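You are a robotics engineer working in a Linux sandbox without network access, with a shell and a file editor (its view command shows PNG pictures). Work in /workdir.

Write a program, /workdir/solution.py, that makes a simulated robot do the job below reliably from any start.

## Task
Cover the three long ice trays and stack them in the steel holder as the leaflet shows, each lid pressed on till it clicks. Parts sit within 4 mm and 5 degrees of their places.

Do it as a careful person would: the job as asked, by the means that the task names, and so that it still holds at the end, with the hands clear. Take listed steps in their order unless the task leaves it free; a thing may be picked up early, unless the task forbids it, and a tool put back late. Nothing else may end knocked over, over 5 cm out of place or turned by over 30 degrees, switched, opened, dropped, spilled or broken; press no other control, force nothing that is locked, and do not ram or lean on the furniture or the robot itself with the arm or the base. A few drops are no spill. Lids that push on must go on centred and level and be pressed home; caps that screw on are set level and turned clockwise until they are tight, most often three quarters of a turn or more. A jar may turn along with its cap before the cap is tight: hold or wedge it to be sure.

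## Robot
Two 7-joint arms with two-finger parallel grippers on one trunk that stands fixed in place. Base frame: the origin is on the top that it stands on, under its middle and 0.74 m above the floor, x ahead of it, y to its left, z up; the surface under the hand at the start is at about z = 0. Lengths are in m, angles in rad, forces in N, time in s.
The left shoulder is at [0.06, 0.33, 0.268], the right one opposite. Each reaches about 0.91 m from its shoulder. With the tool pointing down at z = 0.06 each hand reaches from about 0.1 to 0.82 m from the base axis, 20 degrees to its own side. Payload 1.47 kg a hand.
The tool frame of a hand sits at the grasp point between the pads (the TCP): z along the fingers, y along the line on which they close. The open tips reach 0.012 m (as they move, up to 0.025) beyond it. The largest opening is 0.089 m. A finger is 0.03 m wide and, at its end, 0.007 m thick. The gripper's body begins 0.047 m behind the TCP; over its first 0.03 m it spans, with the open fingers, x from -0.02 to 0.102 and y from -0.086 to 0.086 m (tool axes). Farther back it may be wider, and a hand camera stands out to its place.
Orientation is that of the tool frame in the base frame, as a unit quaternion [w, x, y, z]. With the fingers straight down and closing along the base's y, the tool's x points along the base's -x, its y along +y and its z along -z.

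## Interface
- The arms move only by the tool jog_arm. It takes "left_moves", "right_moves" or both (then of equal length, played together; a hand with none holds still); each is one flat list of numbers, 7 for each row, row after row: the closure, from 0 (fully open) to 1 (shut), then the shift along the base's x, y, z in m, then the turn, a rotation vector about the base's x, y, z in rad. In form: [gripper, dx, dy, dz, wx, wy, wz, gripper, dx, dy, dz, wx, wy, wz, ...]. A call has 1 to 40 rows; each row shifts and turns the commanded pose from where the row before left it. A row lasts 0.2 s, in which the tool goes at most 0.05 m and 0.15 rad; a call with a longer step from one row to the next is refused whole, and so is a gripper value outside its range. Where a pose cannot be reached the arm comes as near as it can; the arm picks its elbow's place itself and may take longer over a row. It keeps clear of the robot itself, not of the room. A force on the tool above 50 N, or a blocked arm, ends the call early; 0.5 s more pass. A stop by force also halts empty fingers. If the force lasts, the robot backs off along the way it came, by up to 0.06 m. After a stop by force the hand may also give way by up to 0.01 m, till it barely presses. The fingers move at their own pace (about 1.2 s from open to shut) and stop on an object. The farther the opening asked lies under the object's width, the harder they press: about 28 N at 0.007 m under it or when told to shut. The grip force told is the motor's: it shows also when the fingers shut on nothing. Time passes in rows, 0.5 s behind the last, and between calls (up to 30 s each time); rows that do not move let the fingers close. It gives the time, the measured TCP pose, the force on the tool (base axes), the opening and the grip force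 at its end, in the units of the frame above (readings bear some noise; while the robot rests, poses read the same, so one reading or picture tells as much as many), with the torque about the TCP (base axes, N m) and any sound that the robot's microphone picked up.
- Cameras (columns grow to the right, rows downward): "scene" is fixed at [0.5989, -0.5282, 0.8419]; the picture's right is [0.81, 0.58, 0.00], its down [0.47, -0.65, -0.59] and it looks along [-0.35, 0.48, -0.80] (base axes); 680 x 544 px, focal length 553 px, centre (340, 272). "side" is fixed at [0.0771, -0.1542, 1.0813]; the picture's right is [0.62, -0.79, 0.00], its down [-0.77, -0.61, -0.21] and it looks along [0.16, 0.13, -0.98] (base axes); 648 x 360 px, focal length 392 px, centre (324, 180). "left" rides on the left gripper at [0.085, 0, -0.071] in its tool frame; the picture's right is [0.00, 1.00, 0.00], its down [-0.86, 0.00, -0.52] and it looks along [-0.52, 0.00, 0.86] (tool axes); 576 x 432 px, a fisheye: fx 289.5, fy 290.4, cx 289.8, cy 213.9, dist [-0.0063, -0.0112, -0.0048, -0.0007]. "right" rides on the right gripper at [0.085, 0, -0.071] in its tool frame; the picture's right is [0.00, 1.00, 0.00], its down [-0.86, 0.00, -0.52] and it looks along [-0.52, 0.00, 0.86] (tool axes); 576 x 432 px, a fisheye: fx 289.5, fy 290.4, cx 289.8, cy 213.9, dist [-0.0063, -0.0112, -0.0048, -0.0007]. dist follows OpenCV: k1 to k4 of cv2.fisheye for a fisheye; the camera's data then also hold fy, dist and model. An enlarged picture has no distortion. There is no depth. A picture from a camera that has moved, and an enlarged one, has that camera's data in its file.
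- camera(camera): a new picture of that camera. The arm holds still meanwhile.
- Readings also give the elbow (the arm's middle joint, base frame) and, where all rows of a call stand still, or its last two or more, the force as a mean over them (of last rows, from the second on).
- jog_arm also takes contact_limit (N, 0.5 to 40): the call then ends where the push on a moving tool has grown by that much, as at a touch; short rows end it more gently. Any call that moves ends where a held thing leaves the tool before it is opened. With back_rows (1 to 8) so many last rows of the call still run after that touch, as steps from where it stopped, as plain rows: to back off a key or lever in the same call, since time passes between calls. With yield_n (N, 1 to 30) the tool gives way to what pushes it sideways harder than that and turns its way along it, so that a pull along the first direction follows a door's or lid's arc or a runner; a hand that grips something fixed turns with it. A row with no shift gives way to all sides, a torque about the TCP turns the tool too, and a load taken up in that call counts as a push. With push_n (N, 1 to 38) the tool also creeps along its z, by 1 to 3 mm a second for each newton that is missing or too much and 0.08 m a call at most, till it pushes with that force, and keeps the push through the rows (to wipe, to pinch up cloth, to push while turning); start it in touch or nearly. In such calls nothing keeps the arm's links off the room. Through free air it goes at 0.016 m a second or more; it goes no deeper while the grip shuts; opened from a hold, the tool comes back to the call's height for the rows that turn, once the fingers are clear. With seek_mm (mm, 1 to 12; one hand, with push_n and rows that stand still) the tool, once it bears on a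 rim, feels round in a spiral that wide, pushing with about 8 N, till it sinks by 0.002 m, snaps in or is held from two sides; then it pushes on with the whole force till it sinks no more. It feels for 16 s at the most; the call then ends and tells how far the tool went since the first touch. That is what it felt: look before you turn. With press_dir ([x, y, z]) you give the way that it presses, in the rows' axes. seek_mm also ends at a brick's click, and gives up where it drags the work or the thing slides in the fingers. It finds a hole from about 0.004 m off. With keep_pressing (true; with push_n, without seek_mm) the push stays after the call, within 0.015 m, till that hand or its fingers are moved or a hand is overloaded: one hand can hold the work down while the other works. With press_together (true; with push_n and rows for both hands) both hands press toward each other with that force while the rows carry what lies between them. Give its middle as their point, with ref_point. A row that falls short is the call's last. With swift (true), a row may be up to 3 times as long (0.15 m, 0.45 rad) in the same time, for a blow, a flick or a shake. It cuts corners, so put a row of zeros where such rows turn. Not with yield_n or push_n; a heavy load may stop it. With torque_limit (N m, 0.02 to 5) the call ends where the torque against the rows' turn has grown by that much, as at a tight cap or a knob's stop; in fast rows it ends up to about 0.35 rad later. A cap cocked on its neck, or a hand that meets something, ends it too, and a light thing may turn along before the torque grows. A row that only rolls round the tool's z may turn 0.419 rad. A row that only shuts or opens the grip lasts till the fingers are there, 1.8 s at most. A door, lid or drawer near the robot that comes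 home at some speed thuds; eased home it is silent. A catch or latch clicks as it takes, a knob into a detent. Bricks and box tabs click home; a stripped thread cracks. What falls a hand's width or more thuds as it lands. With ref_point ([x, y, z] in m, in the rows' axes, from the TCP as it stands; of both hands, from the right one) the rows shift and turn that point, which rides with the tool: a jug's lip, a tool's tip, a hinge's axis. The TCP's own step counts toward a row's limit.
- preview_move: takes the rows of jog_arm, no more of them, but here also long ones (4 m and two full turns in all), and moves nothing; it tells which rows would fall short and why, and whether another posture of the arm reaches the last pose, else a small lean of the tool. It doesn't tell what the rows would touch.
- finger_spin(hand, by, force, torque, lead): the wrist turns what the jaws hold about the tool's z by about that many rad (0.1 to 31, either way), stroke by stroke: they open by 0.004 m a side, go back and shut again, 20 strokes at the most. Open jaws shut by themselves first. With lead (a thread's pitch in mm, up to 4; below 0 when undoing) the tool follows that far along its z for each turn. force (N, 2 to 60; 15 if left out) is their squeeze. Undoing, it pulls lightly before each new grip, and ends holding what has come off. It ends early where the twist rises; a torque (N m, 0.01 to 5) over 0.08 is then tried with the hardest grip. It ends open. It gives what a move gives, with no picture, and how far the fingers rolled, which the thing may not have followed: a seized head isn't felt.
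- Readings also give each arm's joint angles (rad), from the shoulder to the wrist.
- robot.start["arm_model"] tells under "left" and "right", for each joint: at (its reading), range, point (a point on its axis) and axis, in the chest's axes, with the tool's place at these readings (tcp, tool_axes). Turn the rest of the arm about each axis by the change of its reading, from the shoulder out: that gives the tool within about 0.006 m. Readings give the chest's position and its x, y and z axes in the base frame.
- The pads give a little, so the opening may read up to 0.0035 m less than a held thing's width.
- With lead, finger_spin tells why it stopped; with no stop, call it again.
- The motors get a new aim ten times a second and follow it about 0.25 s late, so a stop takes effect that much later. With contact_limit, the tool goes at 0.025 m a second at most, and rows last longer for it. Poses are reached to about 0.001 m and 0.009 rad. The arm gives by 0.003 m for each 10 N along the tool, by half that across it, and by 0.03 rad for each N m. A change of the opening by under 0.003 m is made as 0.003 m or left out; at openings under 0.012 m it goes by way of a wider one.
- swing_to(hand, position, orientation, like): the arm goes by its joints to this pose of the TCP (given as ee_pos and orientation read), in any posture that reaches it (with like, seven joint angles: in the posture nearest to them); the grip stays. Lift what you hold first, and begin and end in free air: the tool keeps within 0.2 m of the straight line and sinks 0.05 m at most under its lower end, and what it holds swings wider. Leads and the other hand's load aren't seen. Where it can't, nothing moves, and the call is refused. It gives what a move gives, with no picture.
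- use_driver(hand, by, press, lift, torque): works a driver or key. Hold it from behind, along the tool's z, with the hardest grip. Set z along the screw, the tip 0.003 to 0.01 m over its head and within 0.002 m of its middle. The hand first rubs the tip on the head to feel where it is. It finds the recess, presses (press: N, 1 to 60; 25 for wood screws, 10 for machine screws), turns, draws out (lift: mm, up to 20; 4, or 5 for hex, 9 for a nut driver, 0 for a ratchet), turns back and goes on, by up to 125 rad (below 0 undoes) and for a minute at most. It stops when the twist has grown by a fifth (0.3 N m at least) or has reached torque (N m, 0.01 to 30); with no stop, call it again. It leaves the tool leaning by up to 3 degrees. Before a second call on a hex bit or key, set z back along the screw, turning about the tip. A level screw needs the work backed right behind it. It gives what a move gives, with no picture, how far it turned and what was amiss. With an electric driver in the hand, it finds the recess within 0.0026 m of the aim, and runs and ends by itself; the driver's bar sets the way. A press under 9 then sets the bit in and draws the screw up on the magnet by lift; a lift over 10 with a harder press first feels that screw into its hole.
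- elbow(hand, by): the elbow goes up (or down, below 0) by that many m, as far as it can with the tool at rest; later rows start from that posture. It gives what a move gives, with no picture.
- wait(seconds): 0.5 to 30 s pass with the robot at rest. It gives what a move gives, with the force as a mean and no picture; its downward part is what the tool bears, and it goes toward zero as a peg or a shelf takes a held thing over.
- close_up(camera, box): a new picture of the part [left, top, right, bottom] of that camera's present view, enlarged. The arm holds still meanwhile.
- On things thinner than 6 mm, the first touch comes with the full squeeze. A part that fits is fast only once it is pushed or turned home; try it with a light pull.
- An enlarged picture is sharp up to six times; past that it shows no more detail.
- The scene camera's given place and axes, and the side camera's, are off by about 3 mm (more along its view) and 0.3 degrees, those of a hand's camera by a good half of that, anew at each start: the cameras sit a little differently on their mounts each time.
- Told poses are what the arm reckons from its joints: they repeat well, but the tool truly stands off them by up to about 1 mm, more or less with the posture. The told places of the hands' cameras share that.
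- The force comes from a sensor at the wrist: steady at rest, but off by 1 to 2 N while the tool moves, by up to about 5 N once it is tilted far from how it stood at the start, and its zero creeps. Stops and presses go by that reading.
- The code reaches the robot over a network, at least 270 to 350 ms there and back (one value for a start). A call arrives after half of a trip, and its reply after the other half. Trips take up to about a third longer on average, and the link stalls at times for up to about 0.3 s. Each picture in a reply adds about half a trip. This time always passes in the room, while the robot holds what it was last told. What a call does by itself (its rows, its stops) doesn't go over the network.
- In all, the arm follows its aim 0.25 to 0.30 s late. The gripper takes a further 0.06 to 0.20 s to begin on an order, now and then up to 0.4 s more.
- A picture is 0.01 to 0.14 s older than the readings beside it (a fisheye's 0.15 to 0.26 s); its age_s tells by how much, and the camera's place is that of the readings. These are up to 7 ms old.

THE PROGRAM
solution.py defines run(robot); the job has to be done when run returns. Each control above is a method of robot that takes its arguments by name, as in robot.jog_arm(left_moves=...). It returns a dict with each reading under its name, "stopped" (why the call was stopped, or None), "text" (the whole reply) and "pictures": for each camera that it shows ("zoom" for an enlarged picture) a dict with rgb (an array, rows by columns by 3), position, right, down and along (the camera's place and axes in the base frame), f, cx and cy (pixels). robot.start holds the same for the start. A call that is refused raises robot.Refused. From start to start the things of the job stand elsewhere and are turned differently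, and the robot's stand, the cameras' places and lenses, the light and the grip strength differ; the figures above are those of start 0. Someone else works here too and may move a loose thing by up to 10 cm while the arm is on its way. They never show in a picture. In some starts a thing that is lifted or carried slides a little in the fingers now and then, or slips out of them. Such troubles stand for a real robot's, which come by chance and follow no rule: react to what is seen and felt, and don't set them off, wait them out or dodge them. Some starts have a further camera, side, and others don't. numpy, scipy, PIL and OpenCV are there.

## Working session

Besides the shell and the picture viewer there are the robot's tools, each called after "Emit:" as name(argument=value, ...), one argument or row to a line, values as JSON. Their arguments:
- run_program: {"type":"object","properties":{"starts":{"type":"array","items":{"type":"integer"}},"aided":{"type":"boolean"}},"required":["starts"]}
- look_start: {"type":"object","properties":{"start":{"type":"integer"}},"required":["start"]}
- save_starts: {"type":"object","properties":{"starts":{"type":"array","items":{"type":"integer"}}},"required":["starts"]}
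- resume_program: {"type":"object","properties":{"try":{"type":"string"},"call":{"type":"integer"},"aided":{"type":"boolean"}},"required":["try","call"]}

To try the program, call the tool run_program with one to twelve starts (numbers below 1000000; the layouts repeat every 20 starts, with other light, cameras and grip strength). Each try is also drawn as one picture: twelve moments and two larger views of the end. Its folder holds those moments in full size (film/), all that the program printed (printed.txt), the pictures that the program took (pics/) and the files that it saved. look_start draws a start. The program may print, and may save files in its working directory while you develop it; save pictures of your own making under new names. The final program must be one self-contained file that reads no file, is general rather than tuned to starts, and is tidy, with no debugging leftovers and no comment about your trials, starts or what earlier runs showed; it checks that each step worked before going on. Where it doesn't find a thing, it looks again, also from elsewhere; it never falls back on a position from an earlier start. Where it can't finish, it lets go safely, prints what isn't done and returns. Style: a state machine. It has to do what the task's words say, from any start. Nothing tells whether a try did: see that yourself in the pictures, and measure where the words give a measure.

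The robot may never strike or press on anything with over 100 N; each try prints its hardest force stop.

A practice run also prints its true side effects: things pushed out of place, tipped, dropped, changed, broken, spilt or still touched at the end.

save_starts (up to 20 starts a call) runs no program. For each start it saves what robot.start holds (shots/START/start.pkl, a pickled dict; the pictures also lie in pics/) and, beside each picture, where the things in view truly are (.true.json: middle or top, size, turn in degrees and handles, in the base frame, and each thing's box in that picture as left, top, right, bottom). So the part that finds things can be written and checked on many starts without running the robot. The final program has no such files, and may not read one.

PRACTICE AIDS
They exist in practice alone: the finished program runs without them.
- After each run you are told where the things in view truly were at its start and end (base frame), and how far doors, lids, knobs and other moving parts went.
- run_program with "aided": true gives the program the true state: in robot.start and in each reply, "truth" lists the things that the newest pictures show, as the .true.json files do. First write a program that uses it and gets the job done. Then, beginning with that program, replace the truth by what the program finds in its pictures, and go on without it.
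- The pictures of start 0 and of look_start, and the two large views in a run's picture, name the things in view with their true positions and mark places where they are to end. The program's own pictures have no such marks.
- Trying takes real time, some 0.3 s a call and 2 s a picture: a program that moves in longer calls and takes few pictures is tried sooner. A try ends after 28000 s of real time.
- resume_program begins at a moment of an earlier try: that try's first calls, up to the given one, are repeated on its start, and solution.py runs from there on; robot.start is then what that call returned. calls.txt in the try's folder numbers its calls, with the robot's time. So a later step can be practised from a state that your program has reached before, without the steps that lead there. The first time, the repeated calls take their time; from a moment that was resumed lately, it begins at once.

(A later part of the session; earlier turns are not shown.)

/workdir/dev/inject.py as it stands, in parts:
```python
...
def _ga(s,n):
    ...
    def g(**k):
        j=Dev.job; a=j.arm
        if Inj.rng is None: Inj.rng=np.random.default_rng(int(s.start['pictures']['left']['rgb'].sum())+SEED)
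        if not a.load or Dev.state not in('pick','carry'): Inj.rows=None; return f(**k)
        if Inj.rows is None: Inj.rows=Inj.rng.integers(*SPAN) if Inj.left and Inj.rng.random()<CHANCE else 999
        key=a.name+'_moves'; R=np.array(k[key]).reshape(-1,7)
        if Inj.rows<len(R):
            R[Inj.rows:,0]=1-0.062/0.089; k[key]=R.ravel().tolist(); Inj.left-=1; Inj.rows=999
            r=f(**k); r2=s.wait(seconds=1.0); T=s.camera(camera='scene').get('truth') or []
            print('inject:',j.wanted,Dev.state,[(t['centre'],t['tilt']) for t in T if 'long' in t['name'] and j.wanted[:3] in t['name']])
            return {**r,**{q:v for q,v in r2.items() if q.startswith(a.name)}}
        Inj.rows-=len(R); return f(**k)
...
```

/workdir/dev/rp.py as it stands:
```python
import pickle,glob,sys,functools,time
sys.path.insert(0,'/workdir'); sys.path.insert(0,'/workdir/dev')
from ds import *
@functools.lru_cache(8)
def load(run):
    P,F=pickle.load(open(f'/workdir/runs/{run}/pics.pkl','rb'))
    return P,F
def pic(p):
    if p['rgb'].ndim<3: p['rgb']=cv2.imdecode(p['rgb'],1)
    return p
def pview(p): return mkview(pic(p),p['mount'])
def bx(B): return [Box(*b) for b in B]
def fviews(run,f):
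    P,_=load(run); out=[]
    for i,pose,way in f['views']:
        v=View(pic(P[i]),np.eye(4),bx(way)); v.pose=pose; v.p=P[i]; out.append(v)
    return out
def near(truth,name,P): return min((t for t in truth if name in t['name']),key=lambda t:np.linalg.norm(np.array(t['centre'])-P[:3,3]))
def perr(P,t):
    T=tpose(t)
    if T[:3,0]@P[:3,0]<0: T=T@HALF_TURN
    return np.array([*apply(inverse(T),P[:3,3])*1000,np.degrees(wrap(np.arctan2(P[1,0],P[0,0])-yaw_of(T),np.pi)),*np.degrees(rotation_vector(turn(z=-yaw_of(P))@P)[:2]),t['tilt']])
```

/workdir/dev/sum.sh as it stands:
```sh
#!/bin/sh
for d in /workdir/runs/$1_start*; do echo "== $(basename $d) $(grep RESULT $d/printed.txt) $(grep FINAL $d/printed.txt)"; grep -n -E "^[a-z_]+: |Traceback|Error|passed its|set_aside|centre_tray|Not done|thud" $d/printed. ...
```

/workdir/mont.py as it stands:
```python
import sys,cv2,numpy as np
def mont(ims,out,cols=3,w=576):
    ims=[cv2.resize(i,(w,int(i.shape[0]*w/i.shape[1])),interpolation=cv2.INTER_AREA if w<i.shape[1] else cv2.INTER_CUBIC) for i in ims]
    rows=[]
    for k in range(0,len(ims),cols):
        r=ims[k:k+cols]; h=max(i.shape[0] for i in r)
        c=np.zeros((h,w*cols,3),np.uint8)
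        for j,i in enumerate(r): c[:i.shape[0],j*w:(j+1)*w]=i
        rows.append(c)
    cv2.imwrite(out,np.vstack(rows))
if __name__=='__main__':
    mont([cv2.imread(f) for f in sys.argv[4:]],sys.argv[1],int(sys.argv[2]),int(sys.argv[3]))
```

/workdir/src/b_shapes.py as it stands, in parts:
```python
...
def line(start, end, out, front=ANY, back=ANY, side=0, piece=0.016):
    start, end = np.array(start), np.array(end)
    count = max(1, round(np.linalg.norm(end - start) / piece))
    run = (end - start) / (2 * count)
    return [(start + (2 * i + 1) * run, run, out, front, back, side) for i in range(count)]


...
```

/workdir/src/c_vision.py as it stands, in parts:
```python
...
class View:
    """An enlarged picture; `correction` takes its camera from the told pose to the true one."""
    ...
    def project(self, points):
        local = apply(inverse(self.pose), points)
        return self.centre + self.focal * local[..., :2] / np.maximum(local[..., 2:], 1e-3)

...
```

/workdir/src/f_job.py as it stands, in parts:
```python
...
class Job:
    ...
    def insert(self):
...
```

Emit:
run_program(
  starts=[26,27,28,29,30,31,32,33],
  aided=true,
)

```text
start 26: the program ran to its end; ended at 1171 s after 733 calls; force stops 0; side effects: stack lid2 is still touched; picture: runs/018_start26/film.png
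truly, at the start (base frame, m): steel freezer holder middle [0.376, 0.046, 0.065], turned -12.0 degrees; long black ice tray middle [0.307, 0.32, 0.028], turned -114.0 degrees; long red ice tray middle [0.382, 0.286, 0.028], turned -114.0 degrees; long teal ice tray middle [0.231, 0.355, 0.028], turned -114.0 degrees; long milky lid middle [0.266, -0.291, 0.022], turned -78.0 degrees; long milky lid middle [0.347, -0.286, 0.022], turned 98.0 degrees; long milky lid middle [0.436, -0.27, 0.022], turned 92.0 degrees; blue lid board middle [0.347, -0.274, 0.008], turned -78.0 degrees; ice tray leaflet middle [0.619, 0.025, 0.133], turned -92.0 degrees; blue tray board middle [0.307, 0.32, 0.006], turned -114.0 degrees
truly, at the end (base frame, m): steel freezer holder middle [0.377, 0.046, 0.065], turned -12.0 degrees; long black ice tray middle [0.378, 0.047, 0.028], turned 168.0 degrees; long red ice tray middle [0.378, 0.047, 0.071], turned 168.0 degrees; long teal ice tray middle [0.379, 0.048, 0.113], turned -12.0 degrees; long milky lid middle [0.378, 0.047, 0.047], turned 168.0 degrees; long milky lid middle [0.3, -0.462, 0.245], turned 90.0 degrees; long milky lid middle [0.378, 0.047, 0.089], turned -12.0 degrees; blue tray board middle [0.307, 0.32, 0.006], turned -114.0 degrees; blue lid board middle [0.347, -0.274, 0.008], turned -78.0 degrees

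start 27: the program ran to its end; ended at 577 s after 420 calls; force stops 0; side effects: none; picture: runs/018_start27/film.png
truly, at the start (base frame, m): steel freezer holder middle [0.319, 0.085, 0.065], turned -138.0 degrees; long black ice tray middle [0.373, 0.396, 0.028], turned -91.0 degrees; long red ice tray middle [0.456, 0.395, 0.028], turned -91.0 degrees; long teal ice tray middle [0.29, 0.397, 0.028], turned -91.0 degrees; long milky lid middle [0.233, -0.249, 0.022], turned -82.0 degrees; long milky lid middle [0.315, -0.237, 0.022], turned -82.0 degrees; long milky lid middle [0.431, -0.285, 0.016], turned 94.0 degrees; ice tray leaflet middle [0.615, 0.038, 0.133], turned -89.0 degrees; blue lid board middle [0.315, -0.237, 0.008], turned -82.0 degrees; blue tray board middle [0.373, 0.396, 0.006], turned -91.0 degrees
truly, at the end (base frame, m): steel freezer holder middle [0.319, 0.085, 0.065], turned -138.0 degrees; long black ice tray middle [0.32, 0.084, 0.028], turned -138.0 degrees; long red ice tray middle [0.32, 0.084, 0.071], turned -138.0 degrees; long teal ice tray middle [0.29, 0.397, 0.028], turned -91.0 degrees; long milky lid middle [0.32, 0.084, 0.047], turned -138.0 degrees; long milky lid middle [0.383, -0.073, 0.014], turned -132.0 degrees; long milky lid middle [0.432, -0.285, 0.016], turned 94.0 degrees; blue tray board middle [0.373, 0.396, 0.006], turned -91.0 degrees; blue lid board middle [0.316, -0.237, 0.008], turned -82.0 degrees

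start 28: the program ran to its end; ended at 509 s after 408 calls; force stops 0; side effects: none; picture: runs/018_start28/film.png
truly, at the start (base frame, m): steel freezer holder middle [0.353, -0.082, 0.065], turned 30.0 degrees; long black ice tray middle [0.329, 0.246, 0.028], turned -103.0 degrees; long red ice tray middle [0.41, 0.228, 0.028], turned -103.0 degrees; long teal ice tray middle [0.248, 0.264, 0.028], turned -103.0 degrees; long milky lid middle [0.246, -0.318, 0.022], turned -107.0 degrees; long milky lid middle [0.325, -0.342, 0.022], turned -107.0 degrees; long milky lid middle [0.405, -0.366, 0.022], turned -107.0 degrees; blue lid board middle [0.325, -0.342, 0.008], turned -107.0 degrees; ice tray leaflet middle [0.611, -0.124, 0.133], turned -92.0 degrees; blue tray board middle [0.329, 0.246, 0.006], turned -103.0 degrees
truly, at the end (base frame, m): steel freezer holder middle [0.353, -0.082, 0.065], turned 30.0 degrees; long black ice tray middle [0.351, -0.08, 0.033], turned -151.0 degrees; long red ice tray middle [0.41, 0.228, 0.028], turned -103.0 degrees; long teal ice tray middle [0.248, 0.264, 0.028], turned -103.0 degrees; long milky lid middle [0.246, -0.318, 0.022], turned -107.0 degrees; long milky lid middle [0.325, -0.342, 0.022], turned -107.0 degrees; long milky lid middle [0.405, -0.366, 0.022], turned -107.0 degrees; ice tray leaflet middle [0.611, -0.124, 0.133], turned -92.0 degrees; blue lid board middle [0.325, -0.342, 0.008], turned -107.0 degrees; blue tray board middle [0.329, 0.246, 0.006], turned -103.0 degrees

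start 29: the program ran to its end; ended at 585 s after 418 calls; force stops 0; side effects: stack black was dropped, not set down; picture: runs/018_start29/film.png
truly, at the start (base frame, m): steel freezer holder middle [0.36, 0.051, 0.065], turned 174.0 degrees; long black ice tray middle [0.314, 0.273, 0.028], turned -90.0 degrees; long red ice tray middle [0.397, 0.272, 0.028], turned -90.0 degrees; long teal ice tray middle [0.231, 0.273, 0.028], turned -90.0 degrees; long milky lid middle [0.266, -0.31, 0.019], turned -92.0 degrees; long milky lid middle [0.375, -0.199, 0.017], turned 84.0 degrees; long milky lid middle [0.456, -0.323, 0.022], turned -92.0 degrees; blue lid board middle [0.373, -0.32, 0.008], turned -92.0 degrees; ice tray leaflet middle [0.624, -0.048, 0.133], turned -90.0 degrees; blue tray board middle [0.314, 0.273, 0.006], turned -90.0 degrees
truly, at the end (base frame, m): steel freezer holder middle [0.36, 0.051, 0.065], turned 174.0 degrees; long black ice tray middle [0.373, 0.16, 0.035], turned -5.0 degrees; long red ice tray middle [0.397, 0.276, 0.028], turned -91.0 degrees; long teal ice tray middle [0.229, 0.273, 0.028], turned -91.0 degrees; long milky lid middle [0.266, -0.31, 0.019], turned -92.0 degrees; long milky lid middle [0.375, -0.199, 0.017], turned 84.0 degrees; long milky lid middle [0.456, -0.323, 0.022], turned -92.0 degrees; blue tray board middle [0.314, 0.273, 0.006], turned -90.0 degrees; ice tray leaflet middle [0.624, -0.048, 0.133], turned -90.0 degrees; blue lid board middle [0.373, -0.32, 0.008], turned -92.0 degrees

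start 30: the program ran to its end; ended at 966 s after 610 calls; force stops 0; side effects: stack lid1 is still touched; picture: runs/018_start30/film.png
truly, at the start (base frame, m): steel freezer holder middle [0.383, -0.094, 0.065], turned -1.0 degrees; long black ice tray middle [0.331, 0.158, 0.028], turned -81.0 degrees; long red ice tray middle [0.413, 0.171, 0.028], turned -81.0 degrees; long teal ice tray middle [0.249, 0.145, 0.028], turned -81.0 degrees; long milky lid middle [0.253, -0.295, 0.022], turned -112.0 degrees; long milky lid middle [0.33, -0.326, 0.022], turned -112.0 degrees; long milky lid middle [0.433, -0.415, 0.018], turned 97.0 degrees; blue lid board middle [0.33, -0.326, 0.008], turned -112.0 degrees; ice tray leaflet middle [0.607, -0.104, 0.133], turned -90.0 degrees; blue tray board middle [0.331, 0.158, 0.006], turned -81.0 degrees
truly, at the end (base frame, m): steel freezer holder middle [0.382, -0.093, 0.065], turned -1.0 degrees; long black ice tray middle [0.382, -0.093, 0.028], turned -1.0 degrees; long red ice tray middle [0.413, 0.171, 0.028], turned -81.0 degrees; long teal ice tray middle [0.249, 0.145, 0.028], turned -81.0 degrees; long milky lid middle [0.381, -0.058, 0.157], turned 180.0 degrees; long milky lid middle [0.333, -0.325, 0.022], turned -112.0 degrees; long milky lid middle [0.433, -0.415, 0.018], turned 97.0 degrees; ice tray leaflet middle [0.607, -0.104, 0.133], turned -90.0 degrees; blue lid board middle [0.33, -0.326, 0.008], turned -112.0 degrees; blue tray board middle [0.331, 0.158, 0.006], turned -81.0 degrees

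start 31: the program ran to its end; ended at 672 s after 456 calls; force stops 0; side effects: none; picture: runs/018_start31/film.png
truly, at the start (base frame, m): steel freezer holder middle [0.31, -0.024, 0.065], turned 134.0 degrees; long black ice tray middle [0.349, 0.222, 0.028], turned -91.0 degrees; long red ice tray middle [0.432, 0.221, 0.028], turned -91.0 degrees; long teal ice tray middle [0.266, 0.223, 0.028], turned -91.0 degrees; long milky lid middle [0.227, -0.466, 0.02], turned 122.0 degrees; long milky lid middle [0.319, -0.361, 0.022], turned -81.0 degrees; long milky lid middle [0.439, -0.407, 0.019], turned 84.0 degrees; ice tray leaflet middle [0.6, -0.103, 0.133], turned -88.0 degrees; blue lid board middle [0.319, -0.361, 0.008], turned -81.0 degrees; blue tray board middle [0.349, 0.222, 0.006], turned -91.0 degrees
truly, at the end (base frame, m): steel freezer holder middle [0.311, -0.024, 0.065], turned 134.0 degrees; long black ice tray middle [0.311, -0.024, 0.028], turned -46.0 degrees; long red ice tray middle [0.432, 0.221, 0.028], turned -91.0 degrees; long teal ice tray middle [0.266, 0.223, 0.028], turned -91.0 degrees; long milky lid middle [0.227, -0.466, 0.02], turned 122.0 degrees; long milky lid middle [0.311, -0.024, 0.048], turned 134.0 degrees; long milky lid middle [0.439, -0.407, 0.019], turned 84.0 degrees; blue lid board middle [0.319, -0.361, 0.008], turned -81.0 degrees; blue tray board middle [0.349, 0.222, 0.006], turned -91.0 degrees

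start 32: the program ran to its end; ended at 969 s after 623 calls; force stops 0; side effects: stack lid2 is still touched; picture: runs/018_start32/film.png
truly, at the start (base frame, m): steel freezer holder middle [0.293, -0.097, 0.065], turned -36.0 degrees; long black ice tray middle [0.358, 0.192, 0.028], turned -83.0 degrees; long red ice tray middle [0.445, 0.18, 0.028], turned -84.0 degrees; long teal ice tray middle [0.275, 0.183, 0.028], turned -83.0 degrees; long milky lid middle [0.238, -0.354, 0.021], turned -73.0 degrees; long milky lid middle [0.452, -0.42, 0.018], turned -179.0 degrees; long milky lid middle [0.461, -0.252, 0.015], turned -92.0 degrees; blue lid board middle [0.343, -0.374, 0.008], turned -91.0 degrees; blue tray board middle [0.358, 0.192, 0.006], turned -83.0 degrees; ice tray leaflet middle [0.618, -0.071, 0.133], turned -90.0 degrees
truly, at the end (base frame, m): steel freezer holder middle [0.293, -0.097, 0.065], turned -36.0 degrees; long black ice tray middle [0.294, -0.097, 0.028], turned -36.0 degrees; long red ice tray middle [0.294, -0.096, 0.071], turned -36.0 degrees; long teal ice tray middle [0.275, 0.183, 0.028], turned -83.0 degrees; long milky lid middle [0.238, -0.354, 0.021], turned -73.0 degrees; long milky lid middle [0.3, -0.462, 0.244], turned -90.0 degrees; long milky lid middle [0.294, -0.097, 0.047], turned -36.0 degrees; blue lid board middle [0.343, -0.373, 0.008], turned -91.0 degrees; blue tray board middle [0.358, 0.192, 0.006], turned -83.0 degrees

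start 33: the program ran to its end; ended at 301 s after 276 calls; force stops 0; side effects: none; picture: runs/018_start33/film.png
truly, at the start (base frame, m): steel freezer holder middle [0.302, 0.077, 0.065], turned -158.0 degrees; long black ice tray middle [0.274, 0.306, 0.029], turned -112.0 degrees; long red ice tray middle [0.371, 0.303, 0.028], turned -111.0 degrees; long teal ice tray middle [0.215, 0.361, 0.028], turned -111.0 degrees; long milky lid middle [0.196, -0.149, 0.018], turned -152.0 degrees; long milky lid middle [0.321, -0.208, 0.022], turned 77.0 degrees; long milky lid middle [0.379, -0.255, 0.022], turned -106.0 degrees; ice tray leaflet middle [0.568, 0.094, 0.133], turned -91.0 degrees; blue lid board middle [0.299, -0.233, 0.008], turned -106.0 degrees; blue tray board middle [0.293, 0.332, 0.006], turned -111.0 degrees
truly, at the end (base frame, m): steel freezer holder middle [0.302, 0.077, 0.065], turned -158.0 degrees; long black ice tray middle [0.273, 0.307, 0.028], turned -111.0 degrees; long red ice tray middle [0.371, 0.303, 0.028], turned -111.0 degrees; long teal ice tray middle [0.215, 0.361, 0.028], turned -111.0 degrees; long milky lid middle [0.196, -0.149, 0.018], turned -152.0 degrees; long milky lid middle [0.321, -0.208, 0.022], turned 77.0 degrees; long milky lid middle [0.379, -0.255, 0.022], turned -106.0 degrees; blue tray board middle [0.293, 0.332, 0.006], turned -111.0 degrees; blue lid board middle [0.299, -0.233, 0.008], turned -106.0 degrees
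```

```bash
cd /workdir && dev/sum.sh 018 24 | grep -v "set_aside [0-9]" | sed -E 's/FINAL.*//'
```

```text
== 018_start26 RESULT 5 setbacks 7 cpu 145 
42:inject: lid carry [([0.266, -0.291, 0.022], 0), ([0.383, -0.189, 0.027], 18), ([0.439, -0.269, 0.022], 0)]
43:carry: the part slipped out of the fingers
63:inject: lid pick [([0.266, -0.291, 0.022], 0), ([0.383, -0.155, 0.017], 175), ([0.438, -0.288, 0.022], 0)]
64:pick: the part slipped out of the fingers
83:approach: the lid is not where it was
104:inject: lid carry [([0.266, -0.291, 0.022], 0), ([0.384, -0.154, 0.017], 175), ([0.429, -0.159, 0.03], 5)]
105:carry: the part slipped out of the fingers
203:[776s call 480] centre_tray 4
291:retake_lid: the lid does not go onto its seat
299:search_holder: there is no way to take the lid
307:search_holder: there is no way to take the lid
309:Not done: lid
== 018_start27 RESULT 3 setbacks 7 cpu 59 
41:     jog {}  | heard thud z 0.1993  F [-0.5 -0.1 -0.3] 0.0616 0.0
42:inject: lid pick [([0.233, -0.249, 0.022], 0), ([0.314, -0.236, 0.022], 0), ([0.431, -0.285, 0.016], 12)]
43:pick: the part slipped out of the fingers
64:     jog {}  | heard thud z 0.1988  F [-0.6 -0.6  0.1] 0.0624 0.2
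65:inject: lid carry [([0.233, -0.249, 0.022], 0), ([0.365, -0.127, 0.019], 4), ([0.432, -0.285, 0.016], 12)]
66:carry: the part slipped out of the fingers
130:     jog {}  | heard thud z 0.2000  F [-1.  -1.2  0.3] 0.0616 0.0
131:inject: lid carry [([0.32, 0.084, 0.047], 0), ([0.383, -0.073, 0.014], 6), ([0.432, -0.285, 0.016], 12)]
132:carry: the part slipped out of the fingers
142:survey: the right arm was stopped in row 3 (right hand): the arm was blocked (forearm on something outside); the commanded pose is now the measured one
152:survey: the right arm was stopped in row 3 (right hand): the arm was blocked (forearm on something outside); the commanded pose is now the measured one
162:survey: the right arm was stopped in row 3 (right hand): the arm was blocked; the commanded pose is now the measured one
172:survey: the right arm was stopped in row 3 (right hand): the arm was blocked; the commanded pose is now the measured one
174:Not done: lid, teal tray, lid
== 018_start28 RESULT 0 setbacks 7 cpu 126 
24:inject: black tray carry [([0.351, -0.08, 0.033], 90)]
25:carry: the part slipped out of the fingers
41:check_tray: the black tray is not in the holder as it should be
57:check_tray: the black tray is not in the holder as it should be
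73:check_tray: the black tray is not in the holder as it should be
89:check_tray: the black tray is not in the holder as it should be
105:check_tray: the black tray is not in the holder as it should be
121:check_tray: the black tray is not in the holder as it should be
123:Not done: black tray, lid, red tray, lid, teal tray, lid
== 018_start29 RESULT 0 setbacks 7 cpu 129 
22:     jog {}  | heard thud z 0.1994  F [-0.1  0.   0.1] 0.0616 0.1
23:inject: black tray carry [([0.357, 0.142, 0.031], 0)]
24:carry: the part slipped out of the fingers
47:     jog {}  | heard thud z 0.2000  F [-0.4  0.1 -0.3] 0.0616 0.0
48:inject: black tray carry [([0.373, 0.16, 0.035], 90)]
49:carry: the part slipped out of the fingers
65:check_tray: the black tray is not in the holder as it should be
80:check_tray: the black tray is not in the holder as it should be
96:check_tray: the black tray is not in the holder as it should be
111:check_tray: the black tray is not in the holder as it should be
127:check_tray: the black tray is not in the holder as it should be
129:Not done: black tray, lid, red tray, lid, teal tray, lid
== 018_start30 RESULT 1 setbacks 7 cpu 139 
22:inject: black tray carry [([0.336, 0.089, 0.03], 1)]
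23:carry: the part slipped out of the fingers
66:     jog {}  | heard thud z 0.2000  F [ 0.   0.2 -0.5] 0.0616 0.1
67:inject: lid carry [([0.253, -0.295, 0.022], 0), ([0.383, -0.094, 0.048], 0), ([0.433, -0.415, 0.018], 11)]
68:carry: the part slipped out of the fingers
80:search_holder: there is no way to take the lid
149:retake_lid: the lid does not go onto its seat
170:insert: the lid did not go down into the holder
188:press_lid: there is no lid on the tray
211:inject: lid carry [([0.381, -0.058, 0.157], 95), ([0.333, -0.325, 0.022], 0), ([0.433, -0.415, 0.018], 11)]
212:carry: the part slipped out of the fingers
214:Not done: lid, red tray, lid, teal tray, lid
== 018_start31 RESULT 1 setbacks 7 cpu 148 
26:     jog {'contact_limit': 5} row 8 (left hand): the held thing left the tool; th | heard thud z 0.1554 [  0.1  -0.2 113.4] F [-0.2 -0.3  0.5] 0.0236 1.0
27:insert: the part slipped out of the fingers
50:     jog {}  | heard thud z 0.2006  F [-0.1  0.   0.3] 0.0616 0.0
51:inject: black tray carry [([0.309, -0.025, 0.029], 3)]
52:carry: the part slipped out of the fingers
98:insert: the part slipped out of the fingers
110:search_holder: there is no way to take the lid
122:search_holder: there is no way to take the lid
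134:search_holder: there is no way to take the lid
146:search_holder: there is no way to take the lid
148:Not done: lid, red tray, lid, teal tray, lid
== 018_start32 RESULT 3 setbacks 7 cpu 154 
85:     jog {}  | heard thud z 0.1990  F [ 0.4 -0.8 -0.5] 0.062 0.0
86:inject: lid carry [([0.238, -0.354, 0.021], 6), ([0.408, -0.315, 0.02], 177), ([0.294, -0.098, 0.047], 0)]
87:carry: the part slipped out of the fingers
104:approach: the lid is not where it was
184:retake_lid: the lid does not go onto its seat
194:search_holder: there is no way to take the lid
204:search_holder: there is no way to take the lid
214:search_holder: there is no way to take the lid
224:search_holder: there is no way to take the lid
226:Not done: lid, teal tray, lid
== 018_start33 RESULT 0 setbacks 7 cpu 24 
21:inject: black tray pick [([0.273, 0.307, 0.028], 0)]
22:pick: the part slipped out of the fingers
34:survey: the right arm was stopped in row 5 (right hand): the arm was blocked; the commanded pose is now the measured one
46:survey: the right arm was stopped in row 4 (right hand): the arm was blocked; the commanded pose is now the measured one
58:survey: the right arm was stopped in row 5 (right hand): the arm was blocked; the commanded pose is now the measured one
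70:survey: the right arm was stopped in row 4 (right hand): the arm was blocked; the commanded pose is now the measured one
82:survey: the right arm was stopped in row 5 (right hand): the arm was blocked; the commanded pose is now the measured one
94:survey: the right arm was stopped in row 5 (right hand): the arm was blocked; the commanded pose is now the measured one
96:Not done: black tray, lid, red tray, lid, teal tray, lid
```

```bash
cd /workdir && sed -n 22,48p runs/018_start33/printed.txt | cut -c1-200 | grep -v "^      "; grep -n -i -B3 -m2 blocked runs/018_start33/calls.txt | cut -c1-260; ls runs/018_start33/film runs/018_start27/film; python3 mont.py /tmp/m.png 2 680 runs/018_start33/film/11* runs/018_start27/film/11*
```

```text
pick: the part slipped out of the fingers
[106s call 70] recover 0
[111s call 72] survey 0
     jog {} row 5 (right hand): the arm was blocked; the comman | heard None z 0.2978  F [0.5 0.4 0.3] 0.0889 0.2
survey: the right arm was stopped in row 5 (right hand): the arm was blocked; the commanded pose is now the measured one
[141s call 105] recover 0
[143s call 106] survey 0
     jog {} row 4 (right hand): the arm was blocked; the comman | heard None z 0.2978  F [0.1 0.3 0.3] 0.0889 0.0
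survey: the right arm was stopped in row 4 (right hand): the arm was blocked; the commanded pose is now the measured one
[174s call 139] recover 0
[175s call 140] survey 0
runs/018_start27/film:
00_0s.png
01_25s.png
02_50s.png
03_97s.png
04_127s.png
05_154s.png
06_192s.png
07_246s.png
08_308s.png
09_400s.png
10_498s.png
11_577s.png

runs/018_start33/film:
00_0s.png
01_20s.png
02_38s.png
03_75s.png
04_99s.png
05_113s.png
06_143s.png
07_167s.png
08_199s.png
09_233s.png
10_273s.png
11_301s.png
```

View /tmp/m.png

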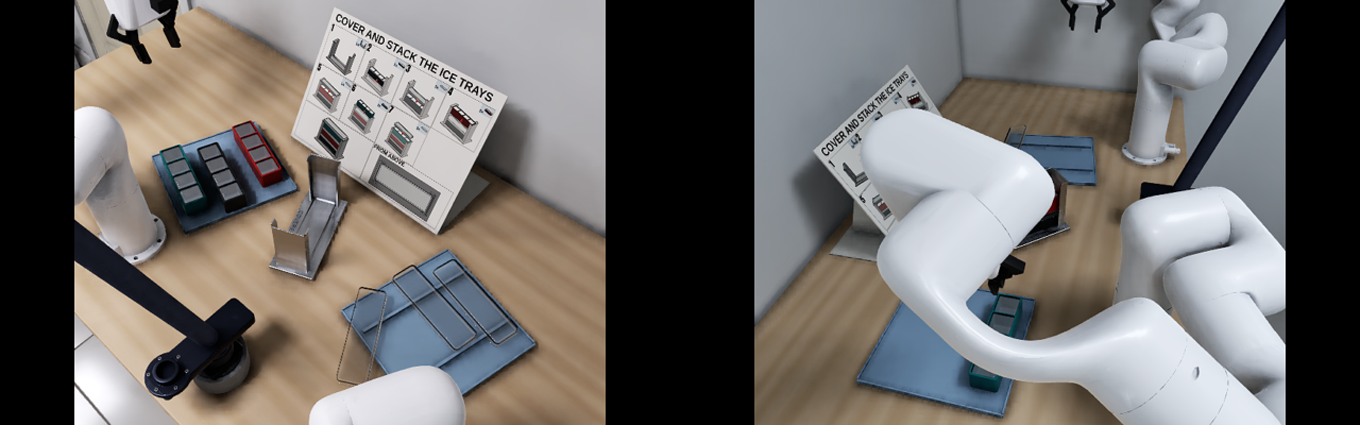

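```bash
cd /workdir && ls shots | tr '\n' ' '; ls shots/7 shots/7/pics; grep -n -E "^ *10[2-6]\b" runs/018_start33/calls.txt | cut -c1-400; python3 mont.py /tmp/m.png 5 380 $(for i in $(seq 0 19); do ls shots/$i/pics/*scene.png; done); python3 - <<'E'
import pickle,numpy as np
s=pickle.load(open('/workdir/shots/7/start.pkl','rb')); print(s['arm_model']['right'])
E
```

```text
0 1 10 11 12 13 14 15 16 17 18 19 2 3 4 5 6 7 8 9 shots/7:
pics
start.pkl

shots/7/pics:
000_left.json
000_left.png
000_left.true.json
000_right.json
000_right.png
000_right.true.json
000_scene.json
000_scene.png
000_scene.true.json
000_side.json
000_side.png
000_side.true.json
102:102 138.3 s close_up
103:103 138.9 s close_up
104:104 139.5 s preview_move
105:105 141.1 s jog_arm
106:106 142.7 s jog_arm
{'at': [1.12347, -0.50964, -0.44122, 2.08253, -0.21049, 1.52769, -2.39983], 'range': [[-3.05433, 3.05433], [-2.02458, 2.05949], [-3.05433, 3.05433], [-0.05236, 3.15905], [-3.05433, 3.05433], [-1.65806, 3.10669], [-3.05433, 3.05433]], 'point': [[0.06, -0.33, 0.0], [0.06, -0.33, 0.0], [-0.0018, -0.4589, 0.2558], [0.0363, -0.4312, 0.279], [0.302, -0.2098, 0.34], [0.302, -0.2098, 0.34], [0.3581, -0.1585, 0.243]], 'axis': [[0.0, 0.0, 1.0], [-0.9016, 0.4326, 0.0], [-0.211, -0.4398, 0.873], [-0.654, 0.7273, 0.2083], [0.7368, 0.6748, -0.0429], [-0.6754, 0.7374, -0.0005], [0.0005, -0.0002, -1.0]], 'slides': [False, False, False, False, False, False, False], 'tcp': [0.3581, -0.1585, 0.0932], 'tool_axes': [[-1.0, 0.0003, -0.0005], [0.0003, 1.0, -0.0002], [0.0005, -0.0002, -1.0]]}
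```

View /tmp/m.png

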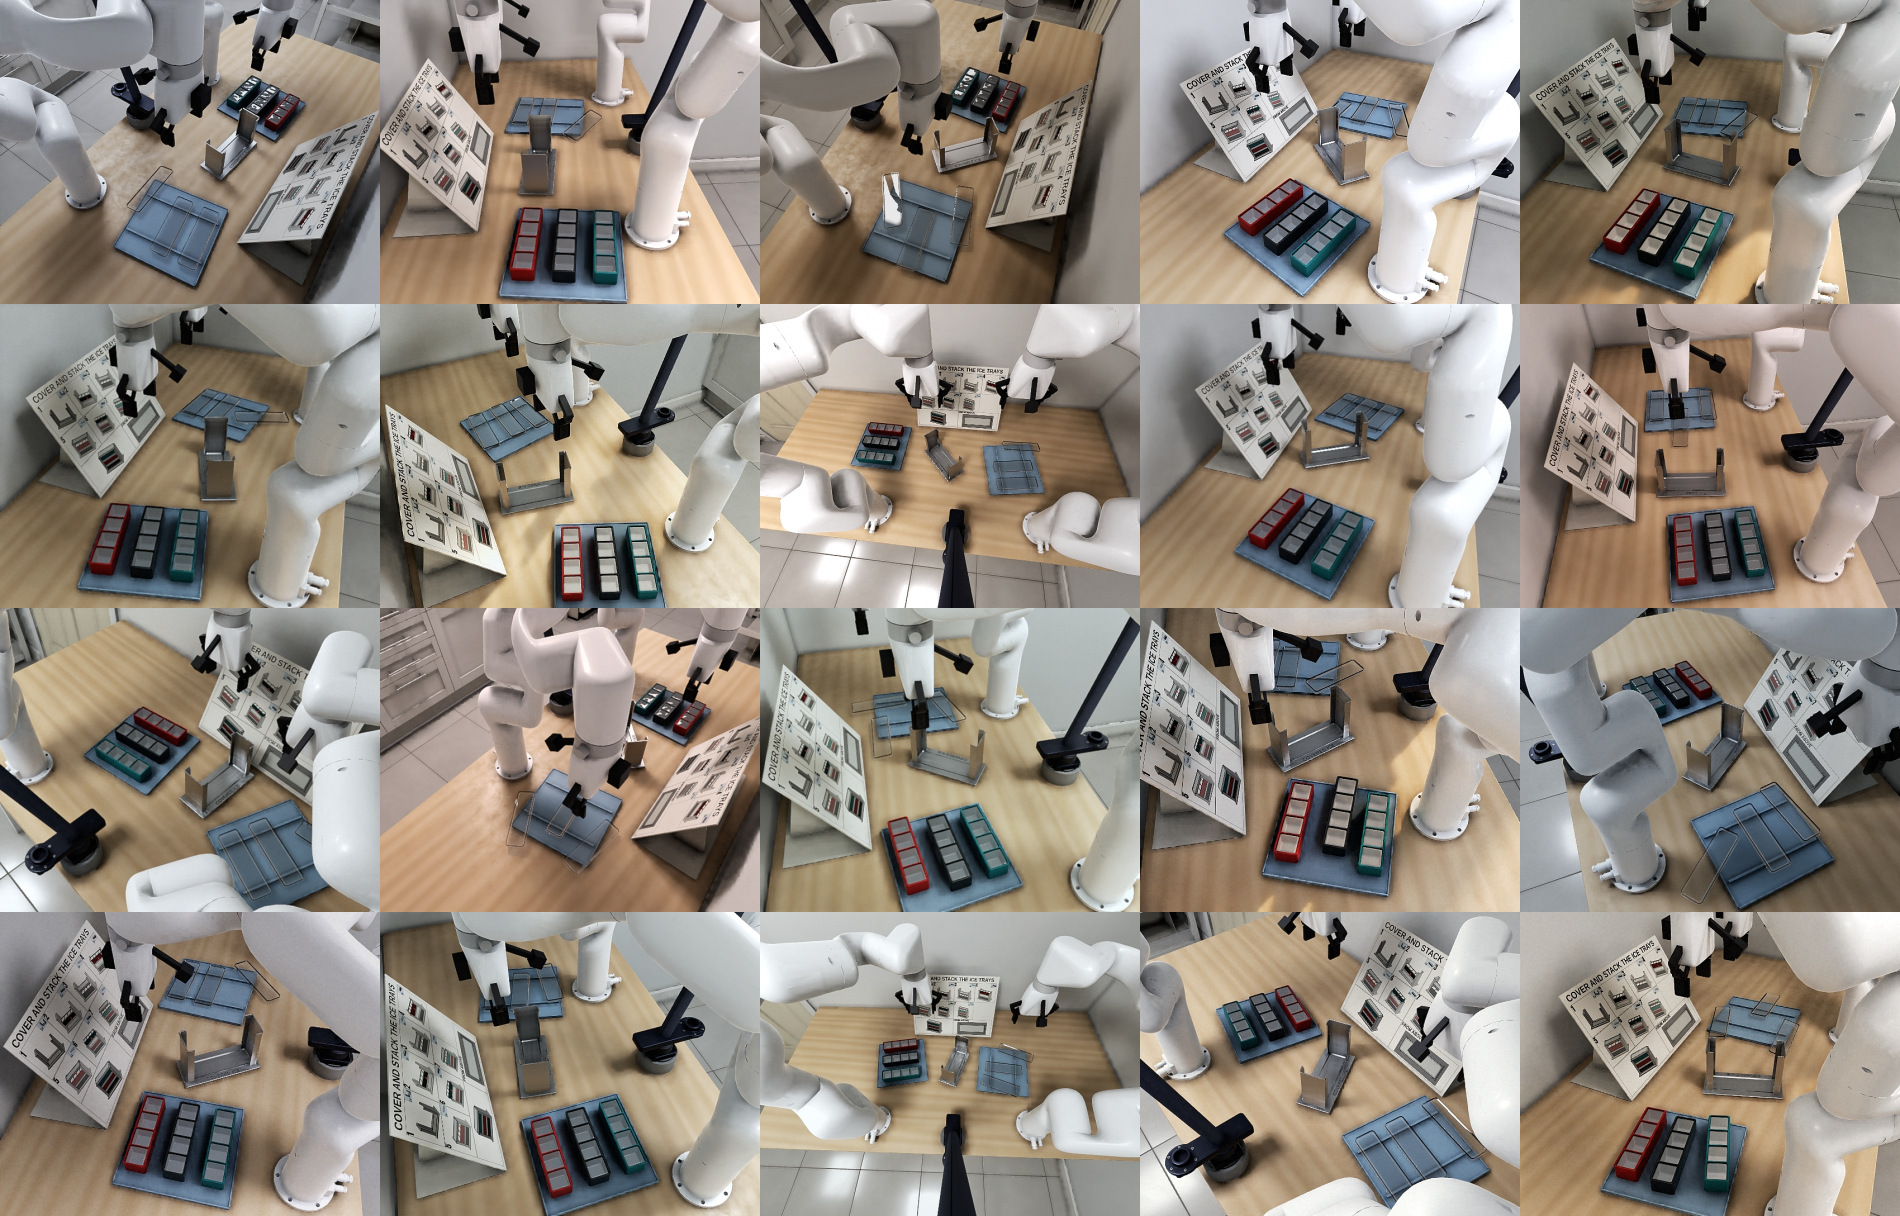

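```bash
cd /workdir && cat > /tmp/a.py <<'E'
import sys; sys.path.insert(0,'/workdir/dev')
from rp import *
import json
ims=[]
for i in (1,3,5,7,8,17,19,15):
    s=pickle.load(open(f'/workdir/shots/{i}/start.pkl','rb')); v=View(s['pictures']['scene'],np.eye(4),[])
    X,Y=np.meshgrid(np.arange(0.9,-0.2,-0.004),np.arange(-0.4,-1.2,-0.002),indexing='ij')
    px=v.project(np.dstack([X,Y,0*X])); im=cv2.remap(v.rgb,px.astype(np.float32),None,1)[...,::-1].copy()
    for y in (-.7,-.8,-.9,-1.): c=int((-0.4-y)/.002); cv2.line(im,(c,0),(c,300),(0,0,255),1); cv2.putText(im,str(y),(c-20,12),0,.4,(0,255,255))
    for x in (.7,.8): r=int((.9-x)/.004); cv2.line(im,(0,r),(400,r),(255,0,0),1)
    T=json.load(open(f'/workdir/shots/{i}/pics/000_scene.true.json')); T=T if isinstance(T,list) else list(T.values())[0]
    cv2.putText(im,f"{i} {[t.get('centre') for t in T if 'leaflet' in t['name']]}",(2,265),0,.5,(0,255,255)); ims.append(im)
mont(ims,'/tmp/m.png',4,400)
for i in range(20):
    L=[]
    for c in ('scene','left','right'):
        T=json.load(open(f'/workdir/shots/{i}/pics/000_{c}.true.json')); T=T if isinstance(T,list) else list(T.values())[0]
        L+=[(t['centre'],t['yaw']) for t in T if 'leaflet' in t['name']]
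    print(i,L[:1],end='; ')
E
python3 /tmp/a.py
```

```text
Traceback (most recent call last):
  File "/tmp/a.py", line 12, in <module>
    cv2.putText(im,f"{i} {[t.get('centre') for t in T if 'leaflet' in t['name']]}",(2,265),0,.5,(0,255,255)); ims.append(im)
                                                    ^
TypeError: 'float' object is not iterable
```

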